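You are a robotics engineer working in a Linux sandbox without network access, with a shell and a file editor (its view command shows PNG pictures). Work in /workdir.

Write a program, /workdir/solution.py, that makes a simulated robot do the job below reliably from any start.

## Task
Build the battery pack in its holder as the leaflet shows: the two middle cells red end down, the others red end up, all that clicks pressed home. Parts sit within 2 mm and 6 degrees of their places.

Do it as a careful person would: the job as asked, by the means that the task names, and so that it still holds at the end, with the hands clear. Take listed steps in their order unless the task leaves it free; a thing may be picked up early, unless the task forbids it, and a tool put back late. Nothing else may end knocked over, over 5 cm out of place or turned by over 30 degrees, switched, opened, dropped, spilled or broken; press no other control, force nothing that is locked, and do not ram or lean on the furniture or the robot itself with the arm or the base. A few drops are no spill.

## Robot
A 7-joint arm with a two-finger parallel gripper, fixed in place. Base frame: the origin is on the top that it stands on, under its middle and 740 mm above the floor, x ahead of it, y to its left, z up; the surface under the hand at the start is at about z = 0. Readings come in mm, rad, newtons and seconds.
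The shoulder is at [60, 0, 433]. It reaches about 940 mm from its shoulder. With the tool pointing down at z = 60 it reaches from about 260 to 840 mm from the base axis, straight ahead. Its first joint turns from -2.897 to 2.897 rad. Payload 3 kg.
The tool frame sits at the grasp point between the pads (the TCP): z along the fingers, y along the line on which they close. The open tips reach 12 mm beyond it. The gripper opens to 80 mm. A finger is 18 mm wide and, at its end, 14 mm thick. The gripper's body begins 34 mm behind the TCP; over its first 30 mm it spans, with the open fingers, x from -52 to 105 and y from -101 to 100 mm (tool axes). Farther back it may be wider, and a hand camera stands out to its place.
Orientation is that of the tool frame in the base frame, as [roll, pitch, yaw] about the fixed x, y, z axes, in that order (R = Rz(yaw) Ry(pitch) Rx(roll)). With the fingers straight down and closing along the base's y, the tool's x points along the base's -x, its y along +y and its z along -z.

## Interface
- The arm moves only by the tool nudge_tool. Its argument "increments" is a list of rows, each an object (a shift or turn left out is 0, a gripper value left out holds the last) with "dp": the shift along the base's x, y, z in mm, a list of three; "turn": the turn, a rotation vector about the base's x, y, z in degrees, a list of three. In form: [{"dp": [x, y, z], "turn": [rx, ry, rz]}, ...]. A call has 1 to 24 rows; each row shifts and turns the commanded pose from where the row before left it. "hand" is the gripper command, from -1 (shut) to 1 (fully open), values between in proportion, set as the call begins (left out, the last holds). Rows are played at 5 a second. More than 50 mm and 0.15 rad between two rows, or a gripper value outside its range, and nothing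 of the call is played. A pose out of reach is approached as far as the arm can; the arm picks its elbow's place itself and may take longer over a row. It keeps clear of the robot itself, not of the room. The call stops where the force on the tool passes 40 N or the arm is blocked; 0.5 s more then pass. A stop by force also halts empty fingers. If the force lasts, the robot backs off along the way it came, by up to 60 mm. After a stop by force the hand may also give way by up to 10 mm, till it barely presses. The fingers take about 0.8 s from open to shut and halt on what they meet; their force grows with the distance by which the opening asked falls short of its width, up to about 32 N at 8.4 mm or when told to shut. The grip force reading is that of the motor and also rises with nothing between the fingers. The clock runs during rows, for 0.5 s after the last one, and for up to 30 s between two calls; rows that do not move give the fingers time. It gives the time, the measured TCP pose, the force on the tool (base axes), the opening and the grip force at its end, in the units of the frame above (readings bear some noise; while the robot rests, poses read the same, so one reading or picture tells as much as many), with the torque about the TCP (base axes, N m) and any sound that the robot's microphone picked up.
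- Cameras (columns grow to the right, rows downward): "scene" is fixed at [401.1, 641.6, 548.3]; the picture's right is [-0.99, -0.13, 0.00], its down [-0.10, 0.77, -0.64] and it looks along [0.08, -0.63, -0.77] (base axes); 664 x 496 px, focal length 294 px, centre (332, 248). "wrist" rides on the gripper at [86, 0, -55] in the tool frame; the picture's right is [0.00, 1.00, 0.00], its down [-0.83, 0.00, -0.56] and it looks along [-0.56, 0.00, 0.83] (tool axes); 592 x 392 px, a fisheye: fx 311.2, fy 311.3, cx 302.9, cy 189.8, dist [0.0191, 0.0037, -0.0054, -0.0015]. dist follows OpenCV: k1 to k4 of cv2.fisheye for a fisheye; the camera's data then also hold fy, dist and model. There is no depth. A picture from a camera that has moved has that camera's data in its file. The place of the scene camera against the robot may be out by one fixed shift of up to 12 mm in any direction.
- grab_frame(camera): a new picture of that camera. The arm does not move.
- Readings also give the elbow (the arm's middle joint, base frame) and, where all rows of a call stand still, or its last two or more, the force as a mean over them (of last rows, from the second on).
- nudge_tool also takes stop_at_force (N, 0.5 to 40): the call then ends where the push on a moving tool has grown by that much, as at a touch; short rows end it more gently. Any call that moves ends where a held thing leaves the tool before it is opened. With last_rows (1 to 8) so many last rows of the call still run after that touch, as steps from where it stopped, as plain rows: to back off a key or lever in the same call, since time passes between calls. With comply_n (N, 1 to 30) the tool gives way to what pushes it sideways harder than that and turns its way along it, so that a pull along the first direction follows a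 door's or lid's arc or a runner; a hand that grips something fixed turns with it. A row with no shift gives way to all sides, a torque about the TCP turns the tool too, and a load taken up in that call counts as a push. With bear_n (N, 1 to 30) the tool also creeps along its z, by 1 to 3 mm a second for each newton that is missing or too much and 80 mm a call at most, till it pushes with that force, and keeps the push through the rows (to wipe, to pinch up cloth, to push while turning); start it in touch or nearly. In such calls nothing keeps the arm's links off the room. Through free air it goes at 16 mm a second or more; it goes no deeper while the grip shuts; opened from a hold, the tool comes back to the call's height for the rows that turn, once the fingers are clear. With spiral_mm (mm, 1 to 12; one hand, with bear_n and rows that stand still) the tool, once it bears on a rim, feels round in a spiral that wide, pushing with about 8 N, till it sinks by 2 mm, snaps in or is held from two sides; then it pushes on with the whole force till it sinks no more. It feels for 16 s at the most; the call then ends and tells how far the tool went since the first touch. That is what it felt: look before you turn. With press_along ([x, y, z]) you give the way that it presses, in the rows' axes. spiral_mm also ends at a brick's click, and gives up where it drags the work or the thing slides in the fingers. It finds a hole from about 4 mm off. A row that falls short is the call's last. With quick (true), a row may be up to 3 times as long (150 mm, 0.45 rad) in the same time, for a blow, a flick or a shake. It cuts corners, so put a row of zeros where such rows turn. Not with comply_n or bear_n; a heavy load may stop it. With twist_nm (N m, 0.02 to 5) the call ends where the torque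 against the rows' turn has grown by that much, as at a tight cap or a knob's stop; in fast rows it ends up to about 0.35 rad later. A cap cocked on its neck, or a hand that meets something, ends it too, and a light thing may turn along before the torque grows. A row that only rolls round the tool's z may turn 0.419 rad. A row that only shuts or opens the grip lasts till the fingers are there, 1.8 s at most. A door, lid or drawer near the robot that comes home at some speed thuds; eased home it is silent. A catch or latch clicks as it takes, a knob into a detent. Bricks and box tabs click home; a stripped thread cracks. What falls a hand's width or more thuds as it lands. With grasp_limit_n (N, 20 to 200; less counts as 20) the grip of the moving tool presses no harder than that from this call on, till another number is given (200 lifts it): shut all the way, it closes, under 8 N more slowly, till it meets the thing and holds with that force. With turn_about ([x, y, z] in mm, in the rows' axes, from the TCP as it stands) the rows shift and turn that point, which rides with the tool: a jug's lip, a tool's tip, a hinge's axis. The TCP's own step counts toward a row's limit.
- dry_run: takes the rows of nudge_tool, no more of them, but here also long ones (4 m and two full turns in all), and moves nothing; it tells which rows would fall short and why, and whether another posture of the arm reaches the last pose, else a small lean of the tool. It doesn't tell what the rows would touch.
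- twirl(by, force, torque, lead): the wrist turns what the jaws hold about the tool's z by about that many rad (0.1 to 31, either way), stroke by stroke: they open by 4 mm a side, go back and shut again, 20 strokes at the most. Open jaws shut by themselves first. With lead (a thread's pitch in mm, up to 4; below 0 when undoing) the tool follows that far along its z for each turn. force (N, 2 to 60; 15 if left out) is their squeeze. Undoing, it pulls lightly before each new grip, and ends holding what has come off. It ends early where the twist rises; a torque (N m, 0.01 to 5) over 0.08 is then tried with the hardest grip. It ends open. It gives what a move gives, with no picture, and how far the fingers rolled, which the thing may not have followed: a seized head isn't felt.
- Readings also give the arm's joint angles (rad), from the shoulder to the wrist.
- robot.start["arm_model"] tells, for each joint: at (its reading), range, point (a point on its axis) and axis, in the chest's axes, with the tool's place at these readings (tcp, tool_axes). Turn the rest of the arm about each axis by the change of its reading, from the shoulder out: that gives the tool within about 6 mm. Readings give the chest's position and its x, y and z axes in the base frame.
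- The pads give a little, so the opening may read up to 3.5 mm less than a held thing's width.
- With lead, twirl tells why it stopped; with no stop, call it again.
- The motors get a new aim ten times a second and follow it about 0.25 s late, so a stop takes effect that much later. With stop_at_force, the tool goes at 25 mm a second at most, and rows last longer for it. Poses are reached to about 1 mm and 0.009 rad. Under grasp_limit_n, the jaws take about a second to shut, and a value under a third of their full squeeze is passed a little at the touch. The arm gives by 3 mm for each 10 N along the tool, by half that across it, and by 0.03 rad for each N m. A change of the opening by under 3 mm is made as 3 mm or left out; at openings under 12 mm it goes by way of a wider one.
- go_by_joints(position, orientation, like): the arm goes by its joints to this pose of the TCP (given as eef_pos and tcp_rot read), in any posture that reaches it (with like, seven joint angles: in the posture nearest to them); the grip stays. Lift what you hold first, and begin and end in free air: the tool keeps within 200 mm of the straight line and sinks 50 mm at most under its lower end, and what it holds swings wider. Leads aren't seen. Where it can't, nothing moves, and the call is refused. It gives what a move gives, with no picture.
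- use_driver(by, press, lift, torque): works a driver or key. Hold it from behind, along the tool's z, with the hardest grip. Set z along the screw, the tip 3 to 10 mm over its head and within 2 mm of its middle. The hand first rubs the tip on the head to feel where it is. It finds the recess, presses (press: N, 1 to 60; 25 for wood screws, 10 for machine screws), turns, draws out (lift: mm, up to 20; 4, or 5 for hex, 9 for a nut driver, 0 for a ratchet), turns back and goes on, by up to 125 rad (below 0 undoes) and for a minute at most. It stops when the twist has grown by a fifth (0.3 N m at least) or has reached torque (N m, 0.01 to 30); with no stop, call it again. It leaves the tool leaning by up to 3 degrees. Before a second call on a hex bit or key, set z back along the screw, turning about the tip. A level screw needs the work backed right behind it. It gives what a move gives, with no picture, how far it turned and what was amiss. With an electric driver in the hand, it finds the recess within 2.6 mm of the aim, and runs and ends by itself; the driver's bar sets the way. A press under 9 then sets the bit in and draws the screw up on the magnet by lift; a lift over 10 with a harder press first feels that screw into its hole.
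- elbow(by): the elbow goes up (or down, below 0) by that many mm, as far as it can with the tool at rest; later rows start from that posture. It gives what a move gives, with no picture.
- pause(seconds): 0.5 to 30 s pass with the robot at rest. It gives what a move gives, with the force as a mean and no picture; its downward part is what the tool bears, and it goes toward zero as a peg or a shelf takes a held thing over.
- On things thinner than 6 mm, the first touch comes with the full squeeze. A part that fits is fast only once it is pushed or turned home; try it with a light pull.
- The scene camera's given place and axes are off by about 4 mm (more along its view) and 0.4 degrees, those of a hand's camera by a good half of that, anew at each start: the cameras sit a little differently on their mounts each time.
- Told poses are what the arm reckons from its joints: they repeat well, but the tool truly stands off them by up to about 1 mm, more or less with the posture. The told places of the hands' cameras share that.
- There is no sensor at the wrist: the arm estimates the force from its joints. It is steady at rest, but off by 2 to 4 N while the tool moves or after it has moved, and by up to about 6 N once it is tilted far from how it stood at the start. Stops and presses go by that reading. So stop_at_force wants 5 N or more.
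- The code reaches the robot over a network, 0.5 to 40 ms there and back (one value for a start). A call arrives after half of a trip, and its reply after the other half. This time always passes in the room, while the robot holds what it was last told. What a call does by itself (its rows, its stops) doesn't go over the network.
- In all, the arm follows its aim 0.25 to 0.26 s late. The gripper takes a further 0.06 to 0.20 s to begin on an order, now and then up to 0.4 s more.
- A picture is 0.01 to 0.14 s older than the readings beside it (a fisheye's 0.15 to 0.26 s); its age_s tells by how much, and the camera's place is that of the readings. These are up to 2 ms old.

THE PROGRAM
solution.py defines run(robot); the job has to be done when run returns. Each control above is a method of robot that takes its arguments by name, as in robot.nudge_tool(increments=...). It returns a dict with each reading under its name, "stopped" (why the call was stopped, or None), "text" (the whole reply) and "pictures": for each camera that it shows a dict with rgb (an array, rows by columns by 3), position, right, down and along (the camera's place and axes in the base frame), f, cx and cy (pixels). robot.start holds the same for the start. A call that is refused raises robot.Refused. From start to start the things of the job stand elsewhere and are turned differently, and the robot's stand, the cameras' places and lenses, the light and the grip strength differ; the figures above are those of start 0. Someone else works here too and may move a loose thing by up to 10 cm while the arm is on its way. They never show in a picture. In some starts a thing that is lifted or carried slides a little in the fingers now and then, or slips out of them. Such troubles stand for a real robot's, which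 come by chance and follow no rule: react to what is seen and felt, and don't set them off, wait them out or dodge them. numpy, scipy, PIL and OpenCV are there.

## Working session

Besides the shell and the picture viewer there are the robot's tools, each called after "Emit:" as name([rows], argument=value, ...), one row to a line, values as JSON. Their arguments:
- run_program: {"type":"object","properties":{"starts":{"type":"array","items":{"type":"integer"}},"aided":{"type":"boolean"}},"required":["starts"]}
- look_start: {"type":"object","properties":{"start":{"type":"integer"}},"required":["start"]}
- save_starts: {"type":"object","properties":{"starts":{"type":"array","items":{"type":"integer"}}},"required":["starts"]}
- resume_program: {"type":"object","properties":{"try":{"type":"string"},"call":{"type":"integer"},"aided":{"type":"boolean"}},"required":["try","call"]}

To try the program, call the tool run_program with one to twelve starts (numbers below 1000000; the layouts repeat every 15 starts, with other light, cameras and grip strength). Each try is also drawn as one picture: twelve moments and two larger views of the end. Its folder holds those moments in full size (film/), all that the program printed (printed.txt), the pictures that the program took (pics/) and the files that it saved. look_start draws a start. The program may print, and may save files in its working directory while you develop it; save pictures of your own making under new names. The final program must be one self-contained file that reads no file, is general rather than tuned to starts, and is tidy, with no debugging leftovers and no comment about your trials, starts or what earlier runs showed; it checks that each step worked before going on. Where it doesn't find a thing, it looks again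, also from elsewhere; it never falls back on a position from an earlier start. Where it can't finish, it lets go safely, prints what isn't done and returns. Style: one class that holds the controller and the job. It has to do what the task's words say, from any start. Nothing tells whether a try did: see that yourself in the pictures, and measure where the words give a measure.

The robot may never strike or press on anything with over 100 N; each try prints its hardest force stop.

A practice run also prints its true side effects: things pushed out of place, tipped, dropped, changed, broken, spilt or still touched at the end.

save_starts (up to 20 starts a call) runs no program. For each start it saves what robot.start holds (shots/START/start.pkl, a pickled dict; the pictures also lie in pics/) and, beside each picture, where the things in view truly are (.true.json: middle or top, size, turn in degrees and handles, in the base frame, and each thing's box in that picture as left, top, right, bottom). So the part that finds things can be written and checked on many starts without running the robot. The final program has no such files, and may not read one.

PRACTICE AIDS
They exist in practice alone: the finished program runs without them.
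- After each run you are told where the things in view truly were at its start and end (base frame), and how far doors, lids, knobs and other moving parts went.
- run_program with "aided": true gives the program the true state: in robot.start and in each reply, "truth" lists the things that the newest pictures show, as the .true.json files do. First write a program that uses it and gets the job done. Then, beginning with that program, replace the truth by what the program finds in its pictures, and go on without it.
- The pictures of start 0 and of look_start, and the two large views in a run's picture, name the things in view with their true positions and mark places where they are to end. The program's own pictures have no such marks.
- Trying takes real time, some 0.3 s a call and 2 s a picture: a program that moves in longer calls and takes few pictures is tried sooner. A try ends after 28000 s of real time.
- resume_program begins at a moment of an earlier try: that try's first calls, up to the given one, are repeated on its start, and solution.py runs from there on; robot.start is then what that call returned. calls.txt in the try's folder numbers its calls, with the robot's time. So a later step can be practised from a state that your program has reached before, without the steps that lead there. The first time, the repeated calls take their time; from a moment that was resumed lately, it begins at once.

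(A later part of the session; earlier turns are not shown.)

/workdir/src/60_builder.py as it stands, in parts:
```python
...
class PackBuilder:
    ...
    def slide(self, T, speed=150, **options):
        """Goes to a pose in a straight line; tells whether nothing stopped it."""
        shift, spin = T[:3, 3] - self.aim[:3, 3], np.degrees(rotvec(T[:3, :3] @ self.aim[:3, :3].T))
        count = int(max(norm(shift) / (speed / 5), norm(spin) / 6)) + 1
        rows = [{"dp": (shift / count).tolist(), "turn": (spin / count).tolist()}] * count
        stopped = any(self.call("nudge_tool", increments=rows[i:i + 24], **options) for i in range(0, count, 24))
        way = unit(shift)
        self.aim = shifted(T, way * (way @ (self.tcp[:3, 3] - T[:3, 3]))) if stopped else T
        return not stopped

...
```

Emit:
run_program(starts=[30,33,36,39,43,38], aided=true)

```text
start 30: the program ran to its end; ended at 1946 s after 1357 calls; force stops 1, the hardest at 40 N; side effects: none; picture: runs/025_start30/film.png
truly, at the start (base frame, mm): pack foot middle [352.0, 339.0, 6.0], turned -97.0 degrees; lower cell spacer middle [408.0, 38.0, 10.0], turned 15.0 degrees; lithium cell middle [862.0, 174.0, 33.0], turned -168.0 degrees; lithium cell middle [786.0, -3.0, 33.0], turned 28.0 degrees; lithium cell middle [777.0, 173.0, 37.0], turned 146.0 degrees; lithium cell middle [615.0, 65.0, 33.0], turned 169.0 degrees; lithium cell middle [432.0, 339.0, 33.0], turned 39.0 degrees; lithium cell middle [747.0, 43.0, 33.0], turned -130.0 degrees; upper cell spacer middle [131.0, 317.0, 7.0], turned -93.0 degrees; wide bus plate middle [573.0, 369.0, 8.0], turned -78.0 degrees; narrow bus plate middle [488.0, 106.0, 8.0], turned 104.0 degrees; insulating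 plate middle [814.0, 277.0, 18.0], turned 174.0 degrees; protection board middle [472.0, 197.0, 14.0], turned 32.0 degrees; red fuse middle [566.0, 278.0, 3.0], turned 165.0 degrees; charge indicator middle [704.0, 35.0, 7.0], turned -36.0 degrees; pack sleeve middle [225.0, 161.0, 28.0], turned 151.0 degrees
truly, at the end (base frame, mm): pack foot middle [550.0, 195.0, 15.0], turned 180.0 degrees; pack sleeve middle [550.0, 195.0, 58.0], turned 1.0 degrees; pack lid middle [550.0, 195.0, 106.0], turned -179.0 degrees; dust cap middle [550.0, 195.0, 122.0], turned 39.0 degrees; parts board middle [755.0, 283.0, 8.0], turned 174.0 degrees; cell board middle [777.0, 147.0, 8.0], turned 180.0 degrees; leaflet middle [492.0, -153.0, 133.0], turned -174.0 degrees
The pack is built. | END calls 1357 real 2566 wait 2078 sim 1946

start 33: the program ran to its end; ended at 1853 s after 1309 calls; force stops 2, the hardest at 60 N; side effects: none; picture: runs/025_start33/film.png
truly, at the start (base frame, mm): pack foot middle [430.0, 286.0, 6.0], turned 76.0 degrees; lower cell spacer middle [322.0, 363.0, 10.0], turned -170.0 degrees; lithium cell middle [885.0, 101.0, 33.0], turned -148.0 degrees; lithium cell middle [677.0, -32.0, 33.0], turned -98.0 degrees; lithium cell middle [659.0, 151.0, 33.0], turned 43.0 degrees; lithium cell middle [745.0, 104.0, 37.0], turned 156.0 degrees; lithium cell middle [566.0, 87.0, 33.0], turned 50.0 degrees; lithium cell middle [609.0, 68.0, 33.0], turned -77.0 degrees; upper cell spacer middle [175.0, 334.0, 7.0], turned 15.0 degrees; wide bus plate middle [572.0, 342.0, 8.0], turned -149.0 degrees; narrow bus plate middle [316.0, 207.0, 8.0], turned -70.0 degrees; insulating plate middle [812.0, 287.0, 18.0], turned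 -168.0 degrees; protection board middle [414.0, 288.0, 15.0], turned -148.0 degrees; red fuse middle [454.0, 68.0, 14.0], turned -54.0 degrees; charge indicator middle [569.0, 42.0, 7.0], turned 65.0 degrees; pack sleeve middle [231.0, 36.0, 28.0], turned -98.0 degrees
truly, at the end (base frame, mm): pack foot middle [550.0, 196.0, 15.0], turned 0.0 degrees; lower cell spacer middle [551.0, 196.0, 26.0], turned 0.0 degrees; lithium cell middle [529.0, 184.0, 48.0], turned -145.0 degrees; lithium cell middle [573.0, 184.0, 48.0], turned -10.0 degrees; lithium cell middle [573.0, 209.0, 48.0], turned 103.0 degrees; lithium cell middle [529.0, 209.0, 48.0], turned 156.0 degrees; lithium cell middle [551.0, 209.0, 48.0], turned -141.0 degrees; lithium cell middle [551.0, 184.0, 48.0], turned -153.0 degrees; upper cell spacer middle [550.0, 196.0, 79.0], turned -180.0 degrees; wide bus plate middle [561.0, 196.0, 91.0], turned -180.0 degrees; narrow bus plate middle [528.0, 196.0, 91.0], turned -180.0 degrees; insulating plate middle [549.0, 195.0, 87.0], turned 180.0 degrees; protection board middle [550.0, 196.0, 94.0], turned 180.0 degrees; red fuse middle [475.0, 66.0, 3.0], turned 52.0 degrees; charge indicator middle [569.0, 42.0, 7.0], turned 65.0 degrees; pack sleeve middle [231.0, 36.0, 28.0], turned -98.0 degrees
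Stopped, as the fuse slipped out of the fingers. Not done: fuse, indicator, sleeve, lid, cap. | END calls 1309 real 2187 wait 1714 sim 1853

start 36: the program ran to its end; ended at 2202 s after 1572 calls; force stops 1, the hardest at 40 N; side effects: none; picture: runs/025_start36/film.png
truly, at the start (base frame, mm): pack foot middle [651.0, -42.0, 6.0], turned -30.0 degrees; lower cell spacer middle [548.0, -98.0, 10.0], turned -27.0 degrees; lithium cell middle [292.0, -136.0, 33.0], turned 109.0 degrees; lithium cell middle [209.0, 245.0, 33.0], turned 30.0 degrees; lithium cell middle [332.0, -131.0, 33.0], turned -62.0 degrees; lithium cell middle [325.0, 228.0, 33.0], turned 109.0 degrees; lithium cell middle [451.0, -76.0, 33.0], turned 8.0 degrees; lithium cell middle [394.0, 223.0, 33.0], turned -82.0 degrees; upper cell spacer middle [878.0, 153.0, 7.0], turned -142.0 degrees; wide bus plate middle [560.0, 168.0, 8.0], turned 62.0 degrees; narrow bus plate middle [464.0, 141.0, 8.0], turned 16.0 degrees; insulating plate middle [228.0, -7.0, 18.0], turned 3.0 degrees; protection board middle [580.0, 205.0, 6.0], turned -117.0 degrees; red fuse middle [647.0, -61.0, 11.0], turned 60.0 degrees; charge indicator middle [195.0, 95.0, 7.0], turned 41.0 degrees; pack sleeve middle [876.0, -45.0, 28.0], turned -176.0 degrees
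truly, at the end (base frame, mm): pack foot middle [500.0, 55.0, 15.0], turned 0.0 degrees; pack sleeve middle [500.0, 55.0, 58.0], turned 1.0 degrees; pack lid middle [500.0, 55.0, 106.0], turned 1.0 degrees; dust cap middle [500.0, 55.0, 122.0], turned 88.0 degrees; cell board middle [305.0, 120.0, 8.0], turned 0.0 degrees; parts board middle [287.0, -3.0, 8.0], turned 3.0 degrees; leaflet middle [429.0, 394.0, 133.0], turned 6.0 degrees
The pack is built. | END calls 1572 real 2803 wait 2228 sim 2202

start 39: the program ran to its end; ended at 1795 s after 1272 calls; force stops 0; side effects: none; picture: runs/025_start39/film.png
truly, at the start (base frame, mm): pack foot middle [442.0, 72.0, 6.0], turned -66.0 degrees; lower cell spacer middle [372.0, -34.0, 10.0], turned 16.0 degrees; lithium cell middle [695.0, -423.0, 33.0], turned -12.0 degrees; lithium cell middle [585.0, -573.0, 33.0], turned -150.0 degrees; lithium cell middle [594.0, -293.0, 33.0], turned -153.0 degrees; lithium cell middle [480.0, -396.0, 33.0], turned -74.0 degrees; lithium cell middle [511.0, -145.0, 33.0], turned 24.0 degrees; lithium cell middle [433.0, -320.0, 33.0], turned 35.0 degrees; upper cell spacer middle [284.0, 108.0, 7.0], turned -45.0 degrees; wide bus plate middle [247.0, -65.0, 8.0], turned 26.0 degrees; narrow bus plate middle [182.0, -34.0, 8.0], turned 142.0 degrees; insulating plate middle [774.0, -280.0, 18.0], turned 127.0 degrees; protection board middle [589.0, -154.0, 5.0], turned -54.0 degrees; red fuse middle [517.0, -264.0, 13.0], turned -89.0 degrees; charge indicator middle [381.0, -249.0, 7.0], turned -163.0 degrees; pack sleeve middle [317.0, -153.0, 28.0], turned -113.0 degrees
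truly, at the end (base frame, mm): pack foot middle [527.0, -251.0, 15.0], turned 135.0 degrees; pack sleeve middle [527.0, -251.0, 58.0], turned -46.0 degrees; pack lid middle [527.0, -251.0, 106.0], turned 134.0 degrees; dust cap middle [527.0, -251.0, 122.0], turned -126.0 degrees; cell board middle [626.0, -436.0, 8.0], turned 133.0 degrees; parts board middle [738.0, -233.0, 8.0], turned 127.0 degrees; leaflet middle [307.0, -433.0, 133.0], turned 140.0 degrees
The pack is built. | END calls 1272 real 2377 wait 1879 sim 1795

start 43: the program ran to its end; ended at 1730 s after 1262 calls; force stops 0; side effects: none; picture: runs/025_start43/film.png
truly, at the start (base frame, mm): pack foot middle [651.0, -582.0, 6.0], turned -151.0 degrees; lower cell spacer middle [546.0, -628.0, 10.0], turned -138.0 degrees; lithium cell middle [270.0, -122.0, 33.0], turned 81.0 degrees; lithium cell middle [335.0, 72.0, 33.0], turned 30.0 degrees; lithium cell middle [318.0, -114.0, 37.0], turned -79.0 degrees; lithium cell middle [381.0, -23.0, 33.0], turned -35.0 degrees; lithium cell middle [349.0, -439.0, 33.0], turned -127.0 degrees; lithium cell middle [491.0, -228.0, 33.0], turned -3.0 degrees; upper cell spacer middle [474.0, -424.0, 7.0], turned -122.0 degrees; wide bus plate middle [401.0, -386.0, 8.0], turned -95.0 degrees; narrow bus plate middle [711.0, -301.0, 8.0], turned 4.0 degrees; insulating plate middle [216.0, -172.0, 18.0], turned -58.0 degrees; protection board middle [517.0, -298.0, 10.0], turned 67.0 degrees; red fuse middle [333.0, -284.0, 6.0], turned 5.0 degrees; charge indicator middle [475.0, -117.0, 7.0], turned 147.0 degrees; pack sleeve middle [659.0, -429.0, 28.0], turned 152.0 degrees
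truly, at the end (base frame, mm): pack foot middle [428.0, -279.0, 15.0], turned 135.0 degrees; pack sleeve middle [428.0, -279.0, 58.0], turned -44.0 degrees; pack lid middle [428.0, -279.0, 106.0], turned -45.0 degrees; dust cap middle [428.0, -279.0, 122.0], turned -132.0 degrees; parts board middle [247.0, -222.0, 8.0], turned -58.0 degrees; cell board middle [336.0, -95.0, 8.0], turned -45.0 degrees; leaflet middle [695.0, -88.0, 133.0], turned -46.0 degrees
The pack is built. | END calls 1262 real 2272 wait 1823 sim 1730

start 38: the program ran to its end; ended at 1922 s after 1377 calls; force stops 1, the hardest at 53 N; side effects: none; picture: runs/025_start38/film.png
truly, at the start (base frame, mm): pack foot middle [598.0, -502.0, 6.0], turned 97.0 degrees; lower cell spacer middle [776.0, -327.0, 10.0], turned 63.0 degrees; lithium cell middle [272.0, -121.0, 33.0], turned -15.0 degrees; lithium cell middle [405.0, -6.0, 33.0], turned -127.0 degrees; lithium cell middle [315.0, -104.0, 37.0], turned -77.0 degrees; lithium cell middle [350.0, -66.0, 37.0], turned -67.0 degrees; lithium cell middle [328.0, -414.0, 33.0], turned 50.0 degrees; lithium cell middle [486.0, -141.0, 33.0], turned 151.0 degrees; upper cell spacer middle [400.0, -432.0, 7.0], turned -133.0 degrees; wide bus plate middle [539.0, -286.0, 8.0], turned 17.0 degrees; narrow bus plate middle [419.0, -176.0, 8.0], turned -19.0 degrees; insulating plate middle [199.0, -142.0, 18.0], turned -45.0 degrees; protection board middle [348.0, -266.0, 13.0], turned -110.0 degrees; red fuse middle [290.0, -325.0, 3.0], turned -71.0 degrees; charge indicator middle [507.0, -449.0, 7.0], turned -99.0 degrees; pack sleeve middle [700.0, -553.0, 28.0], turned 35.0 degrees
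truly, at the end (base frame, mm): pack foot middle [428.0, -280.0, 15.0], turned -45.0 degrees; pack sleeve middle [428.0, -280.0, 58.0], turned -45.0 degrees; pack lid middle [428.0, -280.0, 106.0], turned 135.0 degrees; dust cap middle [428.0, -280.0, 122.0], turned -163.0 degrees; parts board middle [240.0, -184.0, 8.0], turned -45.0 degrees; cell board middle [333.0, -85.0, 8.0], turned -43.0 degrees; leaflet middle [555.0, 38.0, 133.0], turned -44.0 degrees
The pack is built. | END calls 1377 real 2454 wait 1972 sim 1922
```

```bash
cd /workdir; for s in 30 36 39 43 38; do echo "--- $s"; grep -E '!! [^d]|heard|passed|REFUSED|spiral@|pushed@|blocked|left the' runs/025_start$s/log.txt | sed -E "s/\{[^}]*\}//; s/ +/ /g; s/nudge_tool//" | cut -c1-130; done
```

```text
--- 30
 !! pick the cell slipped out of the fingers
 584 go_by_joints [131.3 315.3 119.7] F [ 3.1 -0.3 -0.4] w 1.6 the held thing left the tool; the comman heard: thud
 !! insert the upper spacer slipped out of the fingers
 !! pick the fingers missed the insulating plate
 spiral@788 [ 0. -2.1 7.7] F [ 2. -2.1 7.1]
 spiral@800 [-3. -1.1 7.7] F [-2.4 -0.8 6.6]
 !! pick the fingers missed the insulating plate
 !! pick the fingers missed the insulating plate
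 1091  [590.8 195.3 109. ] F [ 4.9 -3. 17.9] w 17.8 heard: snap
 pushed@1091 [-0.6 0.6 -0.7] F [ 4.9 -3. 17.9]
 1143  [545.8 196.3 116.8] F [-0.3 -2.6 12. ] w 0.0 heard: snap
 1232  [549.2 196.9 105.6] F [-3.7 -1. 11. ] w 42.4 heard: snap
 1253 go_by_joints [370.7 154.9 102.8] F [ 1.6 -1.2 -1.8] w 0.0 the held thing left the tool; the comman 
 !! insert the lid slipped out of the fingers
 1307  [550.1 195.2 127.9] F [ 0.9 -1.7 14.8] w 20.5 heard: snap
 1354  [550.6 194.9 139. ] F [ 1.1 -1.9 14.7] w 0.0 heard: snap
--- 36
 pushed@972 [ 0.4 -0.3 -3.9] F [ 1.6 0. 25. ]
 !! pick the fuse is no longer where it was
 !! pick the fuse is no longer where it was
 !! pick the fingers missed the fuse
 !! pick the fingers missed the fuse
 !! pick the fingers missed the fuse
 1173  [489.1 55. 109.3] F [ 1.3 -0.7 8.7] w 17.8 heard: snap
 pushed@1173 [1. 0.1 0.8] F [ 1.3 -0.7 8.7]
 1326  [505.9 54.4 117.1] F [ 1. 0.3 19.3] w 0.0 heard: snap
 1458  [501.1 54.3 106. ] F [ 0.4 -1.5 12.9] w 42.3 heard: snap
 1504  [500.9 54.9 128.3] F [-1.2 0.4 15.2] w 20.3 heard: snap
 !! pick the fingers missed the cap
 1569  [500.7 55.7 139.4] F [-1.7 -0.8 20.2] w 0.0 heard: snap
--- 39
 !! pick the fingers missed the foot
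 941  [ 554.7 -277.3 109.7] F [ 0.4 0.2 10.4] w 17.6 heard: snap
 pushed@941 [-0.3 0.2 -0.4] F [ 0.4 0.2 10.4]
 997  [ 524.3 -246.6 117. ] F [-0.7 2.7 18.1] w 0.0 heard: snap
 1029 go_by_joints [377.7 -59.9 90.8] F [-0.1 1.9 -0.3] w 20.0 the held thing left the tool; the comman 
 !! put_down the sleeve slipped out of the fingers
 1172  [ 529.4 -251.4 106.1] F [-0.9 0.5 9.8] w 42.1 heard: snap
 1221  [ 528.1 -250.7 128.2] F [ 1.5 1.4 15.1] w 20.2 heard: snap
 spiral@1251 [-1.1 -0.8 0.1] F [-1.6 0.7 7.8]
 1269  [ 528.2 -251.2 139.4] F [-0.7 1.5 15.5] w 0.0 heard: snap
--- 43
 995  [ 421.5 -271.7 108.7] F [-4.3 1.5 8.5] w 17.8 heard: snap
 pushed@995 [ 0.5 -0.9 -0.1] F [-4.3 1.5 8.5]
 1048  [ 432.6 -283.4 116.8] F [-0.9 1.7 13. ] w 0.0 heard: snap
 1147  [ 426.3 -278.6 105.7] F [-1.4 0.3 15.9] w 42.3 heard: snap
 1196  [ 428.7 -278.4 127.8] F [-3.1 1.2 21. ] w 19.9 heard: snap
 !! pick the fingers missed the cap
 1259  [ 429. -278.9 139.1] F [-3.8 3. 14.3] w 0.0 heard: snap
--- 38
 spiral@121 [-0.5 0.1 -0.1] F [1.1 0.1 0.2]
 !! pick the insulating plate slipped out of the fingers
 !! pick the fingers missed the insulating plate
 !! pick the fingers missed the insulating plate
 !! pick the fingers missed the insulating plate
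 !! pick the fingers missed the insulating plate
 !! pick the insulating plate slipped out of the fingers
 1097  [ 421.7 -271.4 108.7] F [ 0.1 -1.8 13.6] w 18.0 heard: snap
 pushed@1097 [ 1. 0.4 -1.5] F [ 0.1 -1.8 13.6]
 1148  [ 432.9 -282. 117. ] F [-0.2 1. 13.2] w 0.0 heard: snap
 1279  [ 428.1 -280.8 105.7] F [-0.2 -0.7 18.3] w 42.5 heard: snap
 1328  [ 428.6 -280. 128.1] F [ 1. 0.8 18.4] w 20.1 heard: snap
 1374  [ 428.2 -280.2 139.3] F [-0.1 0.3 13.7] w 0.0 heard: snap
```

```bash
cd /workdir; awk '/=== do 13/,0' runs/025_start33/log.txt | sed -E "s/ +/ /g" | cut -c1-190 | head -90; grep -E 'passed|heard' runs/025_start33/log.txt | head -5 | cut -c1-200
```

```text
=== do 13 fuse call 1085 t 1539
 locate@1085 fuse c=[470.1 51.9 2.2] up=[ 1. -0. -0.] yaw -129.5 truth d=[ 0.1 -0.1 -0.8] yaw 52.0 tilt 90 
 plan_shift@1094 w 19 gap 6 tcp(part) [10.9 -0. 12.2] tilt 0 cam -0 -> [432. 331. 2.] up [ 1. -0. 0.] 
 locate@1094 cap c=[450.2 71.5 5. ] up=[ 0. -0. 1.] yaw 180.0 
 plan_shift@1101 w 16 gap 6 tcp(part) [-0. 0. 14.] tilt 0 cam -0 -> [421. 339. -0.] up [-0. 0. 1.] 
 1111 nudge_tool {'hand': np.float64(-0.6799999999999999)} [450. 71.5 13.7] F [ 0.4 -1.6 0.4] w 10.5 stopped in row 3: the held thing left th 
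 !! pick the fingers missed the cap
 !! do the fingers missed the cap
=== do 13 fuse call 1114 t 1580
 locate@1114 fuse c=[469.8 51.8 2.3] up=[ 1. -0. -0.] yaw -144.3 truth d=[-0.2 -0.2 -0.7] yaw 52.0 tilt 90 
 plan_insertion@1121 w 19 gap 6 tcp(part) [14.3 -0. 17. ] tilt 30 cam -30 -> [574. 195. 92.] up [-0. 0. 1.] 
 plan_insertion@1121 w 19 gap 6 tcp(part) [14.3 -0. 17. ] tilt 30 cam -30 -> [574. 195. 92.] up [-0. 0. 1.] 
 plan_shift@1121 w 12 gap 6 tcp(part) [ 12.7 -12.7 12.2] tilt 15 cam -15 -> [404. 282. 2.] up [ 1. -0. 0.] 
 !! pick the fingers missed the fuse
 !! do the fingers missed the fuse
=== do 13 fuse call 1134 t 1609
 locate@1134 fuse c=[471.9 57.2 2.3] up=[ 1. -0. -0.] yaw -145.5 truth d=[-0.1 0.2 -0.7] yaw 54.0 tilt 90 
 plan_insertion@1141 w 19 gap 6 tcp(part) [14.3 -0. 17. ] tilt 30 cam -30 -> [574. 195. 92.] up [-0. 0. 1.] 
 plan_insertion@1141 w 19 gap 6 tcp(part) [14.3 -0. 17. ] tilt 30 cam -30 -> [574. 195. 92.] up [-0. 0. 1.] 
 plan_shift@1141 w 12 gap 6 tcp(part) [ 12.8 -12.7 12.2] tilt 15 cam +15 -> [431. 333. 2.] up [ 1. -0. 0.] 
 1150 nudge_tool {} [479.5 47.3 27.6] F [ 0.6 -1.3 -0.9] w 0.0 stopped in row 2: the held thing left th 
 !! pick the fuse slipped out of the fingers
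 !! do the fuse slipped out of the fingers
 survey@1151 missing [] [18s]
=== do 13 fuse call 1179 t 1664
 locate@1179 fuse c=[471.5 57.7 2.3] up=[-1. 0. -0.] yaw 45.5 truth d=[-0.5 -0.3 -0.7] yaw 58.0 tilt 90 
 plan_insertion@1187 w 19 gap 6 tcp(part) [-14.3 0. 17. ] tilt 30 cam -30 -> [574. 195. 92.] up [ 0. -0. 1.] 
 plan_insertion@1187 w 19 gap 6 tcp(part) [-14.3 0. 17. ] tilt 30 cam -30 -> [574. 195. 92.] up [ 0. -0. 1.] 
 plan_shift@1187 w 12 gap 6 tcp(part) [-12.8 12.7 12.2] tilt 15 cam +15 -> [398. 333. 2.] up [-1. 0. 0.] 
 !! pick the fingers missed the fuse
 !! do the fingers missed the fuse
=== do 13 fuse call 1199 t 1701
 locate@1199 fuse c=[472.1 59.5 2.3] up=[-1. 0. -0.] yaw 36.9 truth d=[ 0.1 0.5 -0.7] yaw 56.0 tilt 90 
 plan_insertion@1206 w 19 gap 6 tcp(part) [-14.3 0. 17. ] tilt 30 cam -30 -> [574. 195. 92.] up [ 0. -0. 1.] 
 plan_insertion@1206 w 19 gap 6 tcp(part) [-14.3 0. 17. ] tilt 30 cam -30 -> [574. 195. 92.] up [ 0. -0. 1.] 
 plan_insertion@1206 w 19 gap 6 tcp(part) [-14.3 0. 17. ] tilt 30 cam -30 -> [574. 195. 92.] up [ 0. -0. 1.] 
 plan_shift@1206 w 12 gap 6 tcp(part) [-12.8 12.7 12.2] tilt 15 cam -15 -> [420. 298. 2.] up [-1. -0. 0.] 
 1216 nudge_tool {} [480.2 50.5 28.9] F [-0.3 -0.8 -0.1] w 0.0 stopped in row 2: the held thing left th 
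 !! pick the fuse slipped out of the fingers
 !! do the fuse slipped out of the fingers
=== do 13 fuse call 1217 t 1726
 search@1217 fuse c=[475.4 65.4 2.4] up=[-1. -0. 0.] yaw -149.1 truth d=[ 0.4 0.4 -0.6] yaw 48.0 tilt 90 
 locate@1217 fuse c=[475.3 65.1 2.3] up=[-1. 0. -0.] yaw 26.0 truth d=[ 0.3 0.1 -0.7] yaw 48.0 tilt 90 [5s]
 plan_insertion@1230 w 19 gap 6 tcp(part) [-14.3 0. 17. ] tilt 30 cam -30 -> [574. 195. 92.] up [ 0. -0. 1.] 
 plan_insertion@1230 w 19 gap 6 tcp(part) [-14.3 0. 17. ] tilt 30 cam -30 -> [574. 195. 92.] up [ 0. -0. 1.] 
 plan_shift@1230 w 12 gap 6 tcp(part) [-12.8 12.7 12.2] tilt 15 cam +15 -> [415. 317. 2.] up [-1. 0. 0.] 
 1239 nudge_tool {} [482.7 53.9 27.9] F [-0.3 -0.9 -0.9] w 0.0 stopped in row 2: the held thing left th 
 !! pick the fuse slipped out of the fingers
 !! do the fuse slipped out of the fingers
 survey@1240 missing [] [12s]
=== do 13 fuse call 1268 t 1788
 locate@1268 fuse c=[475.2 65.8 2.4] up=[ 1. 0. -0.] yaw -128.6 truth d=[ 0.2 -0.2 -0.6] yaw 50.0 tilt 90 
 plan_insertion@1276 w 19 gap 6 tcp(part) [14.3 -0. 17. ] tilt 30 cam -30 -> [574. 195. 92.] up [-0. 0. 1.] 
 plan_insertion@1276 w 19 gap 6 tcp(part) [14.3 -0. 17. ] tilt 30 cam -30 -> [574. 195. 92.] up [-0. 0. 1.] 
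 plan_shift@1276 w 12 gap 6 tcp(part) [ 12.7 -12.7 12.2] tilt 15 cam +15 -> [431. 317. 2.] up [ 1. -0. 0.] 
 !! pick the fingers missed the fuse
 !! do the fingers missed the fuse
=== do 13 fuse call 1288 t 1826
 locate@1288 fuse c=[474.6 66.1 2.4] up=[ 1. -0. -0.] yaw -138.3 truth d=[-0.4 0.1 -0.6] yaw 52.0 tilt 90 
 plan_insertion@1295 w 19 gap 6 tcp(part) [14.3 -0. 17. ] tilt 30 cam -30 -> [574. 195. 92.] up [-0. 0. 1.] 
 plan_insertion@1295 w 19 gap 6 tcp(part) [14.3 -0. 17. ] tilt 30 cam -30 -> [574. 195. 92.] up [-0. 0. 1.] 
 plan_shift@1295 w 12 gap 6 tcp(part) [ 12.7 -12.7 12.2] tilt 15 cam -15 -> [389. 346. 2.] up [ 1. -0. 0.] 
 1306 nudge_tool {} [482.1 56.1 27. ] F [ 0.8 -2.1 -1.7] w 0.0 stopped in row 2: the held thing left th 
 !! pick the fuse slipped out of the fingers
 !! do the fuse slipped out of the fingers
Stopped, as the fuse slipped out of the fingers. Not done: fuse, indicator, sleeve, lid, cap.
END calls 1309 real 2187 wait 1714 sim 1853
```

```bash
cd /workdir && ls && wc -l src/*.py
```

```text
dev
pics
runs
shots
solution.py
src
start0
   39 src/00_head.py
  181 src/10_geometry.py
  128 src/20_models.py
  389 src/30_vision.py
   53 src/40_arm.py
   52 src/50_grasps.py
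  707 src/60_builder.py
 1549 total
```

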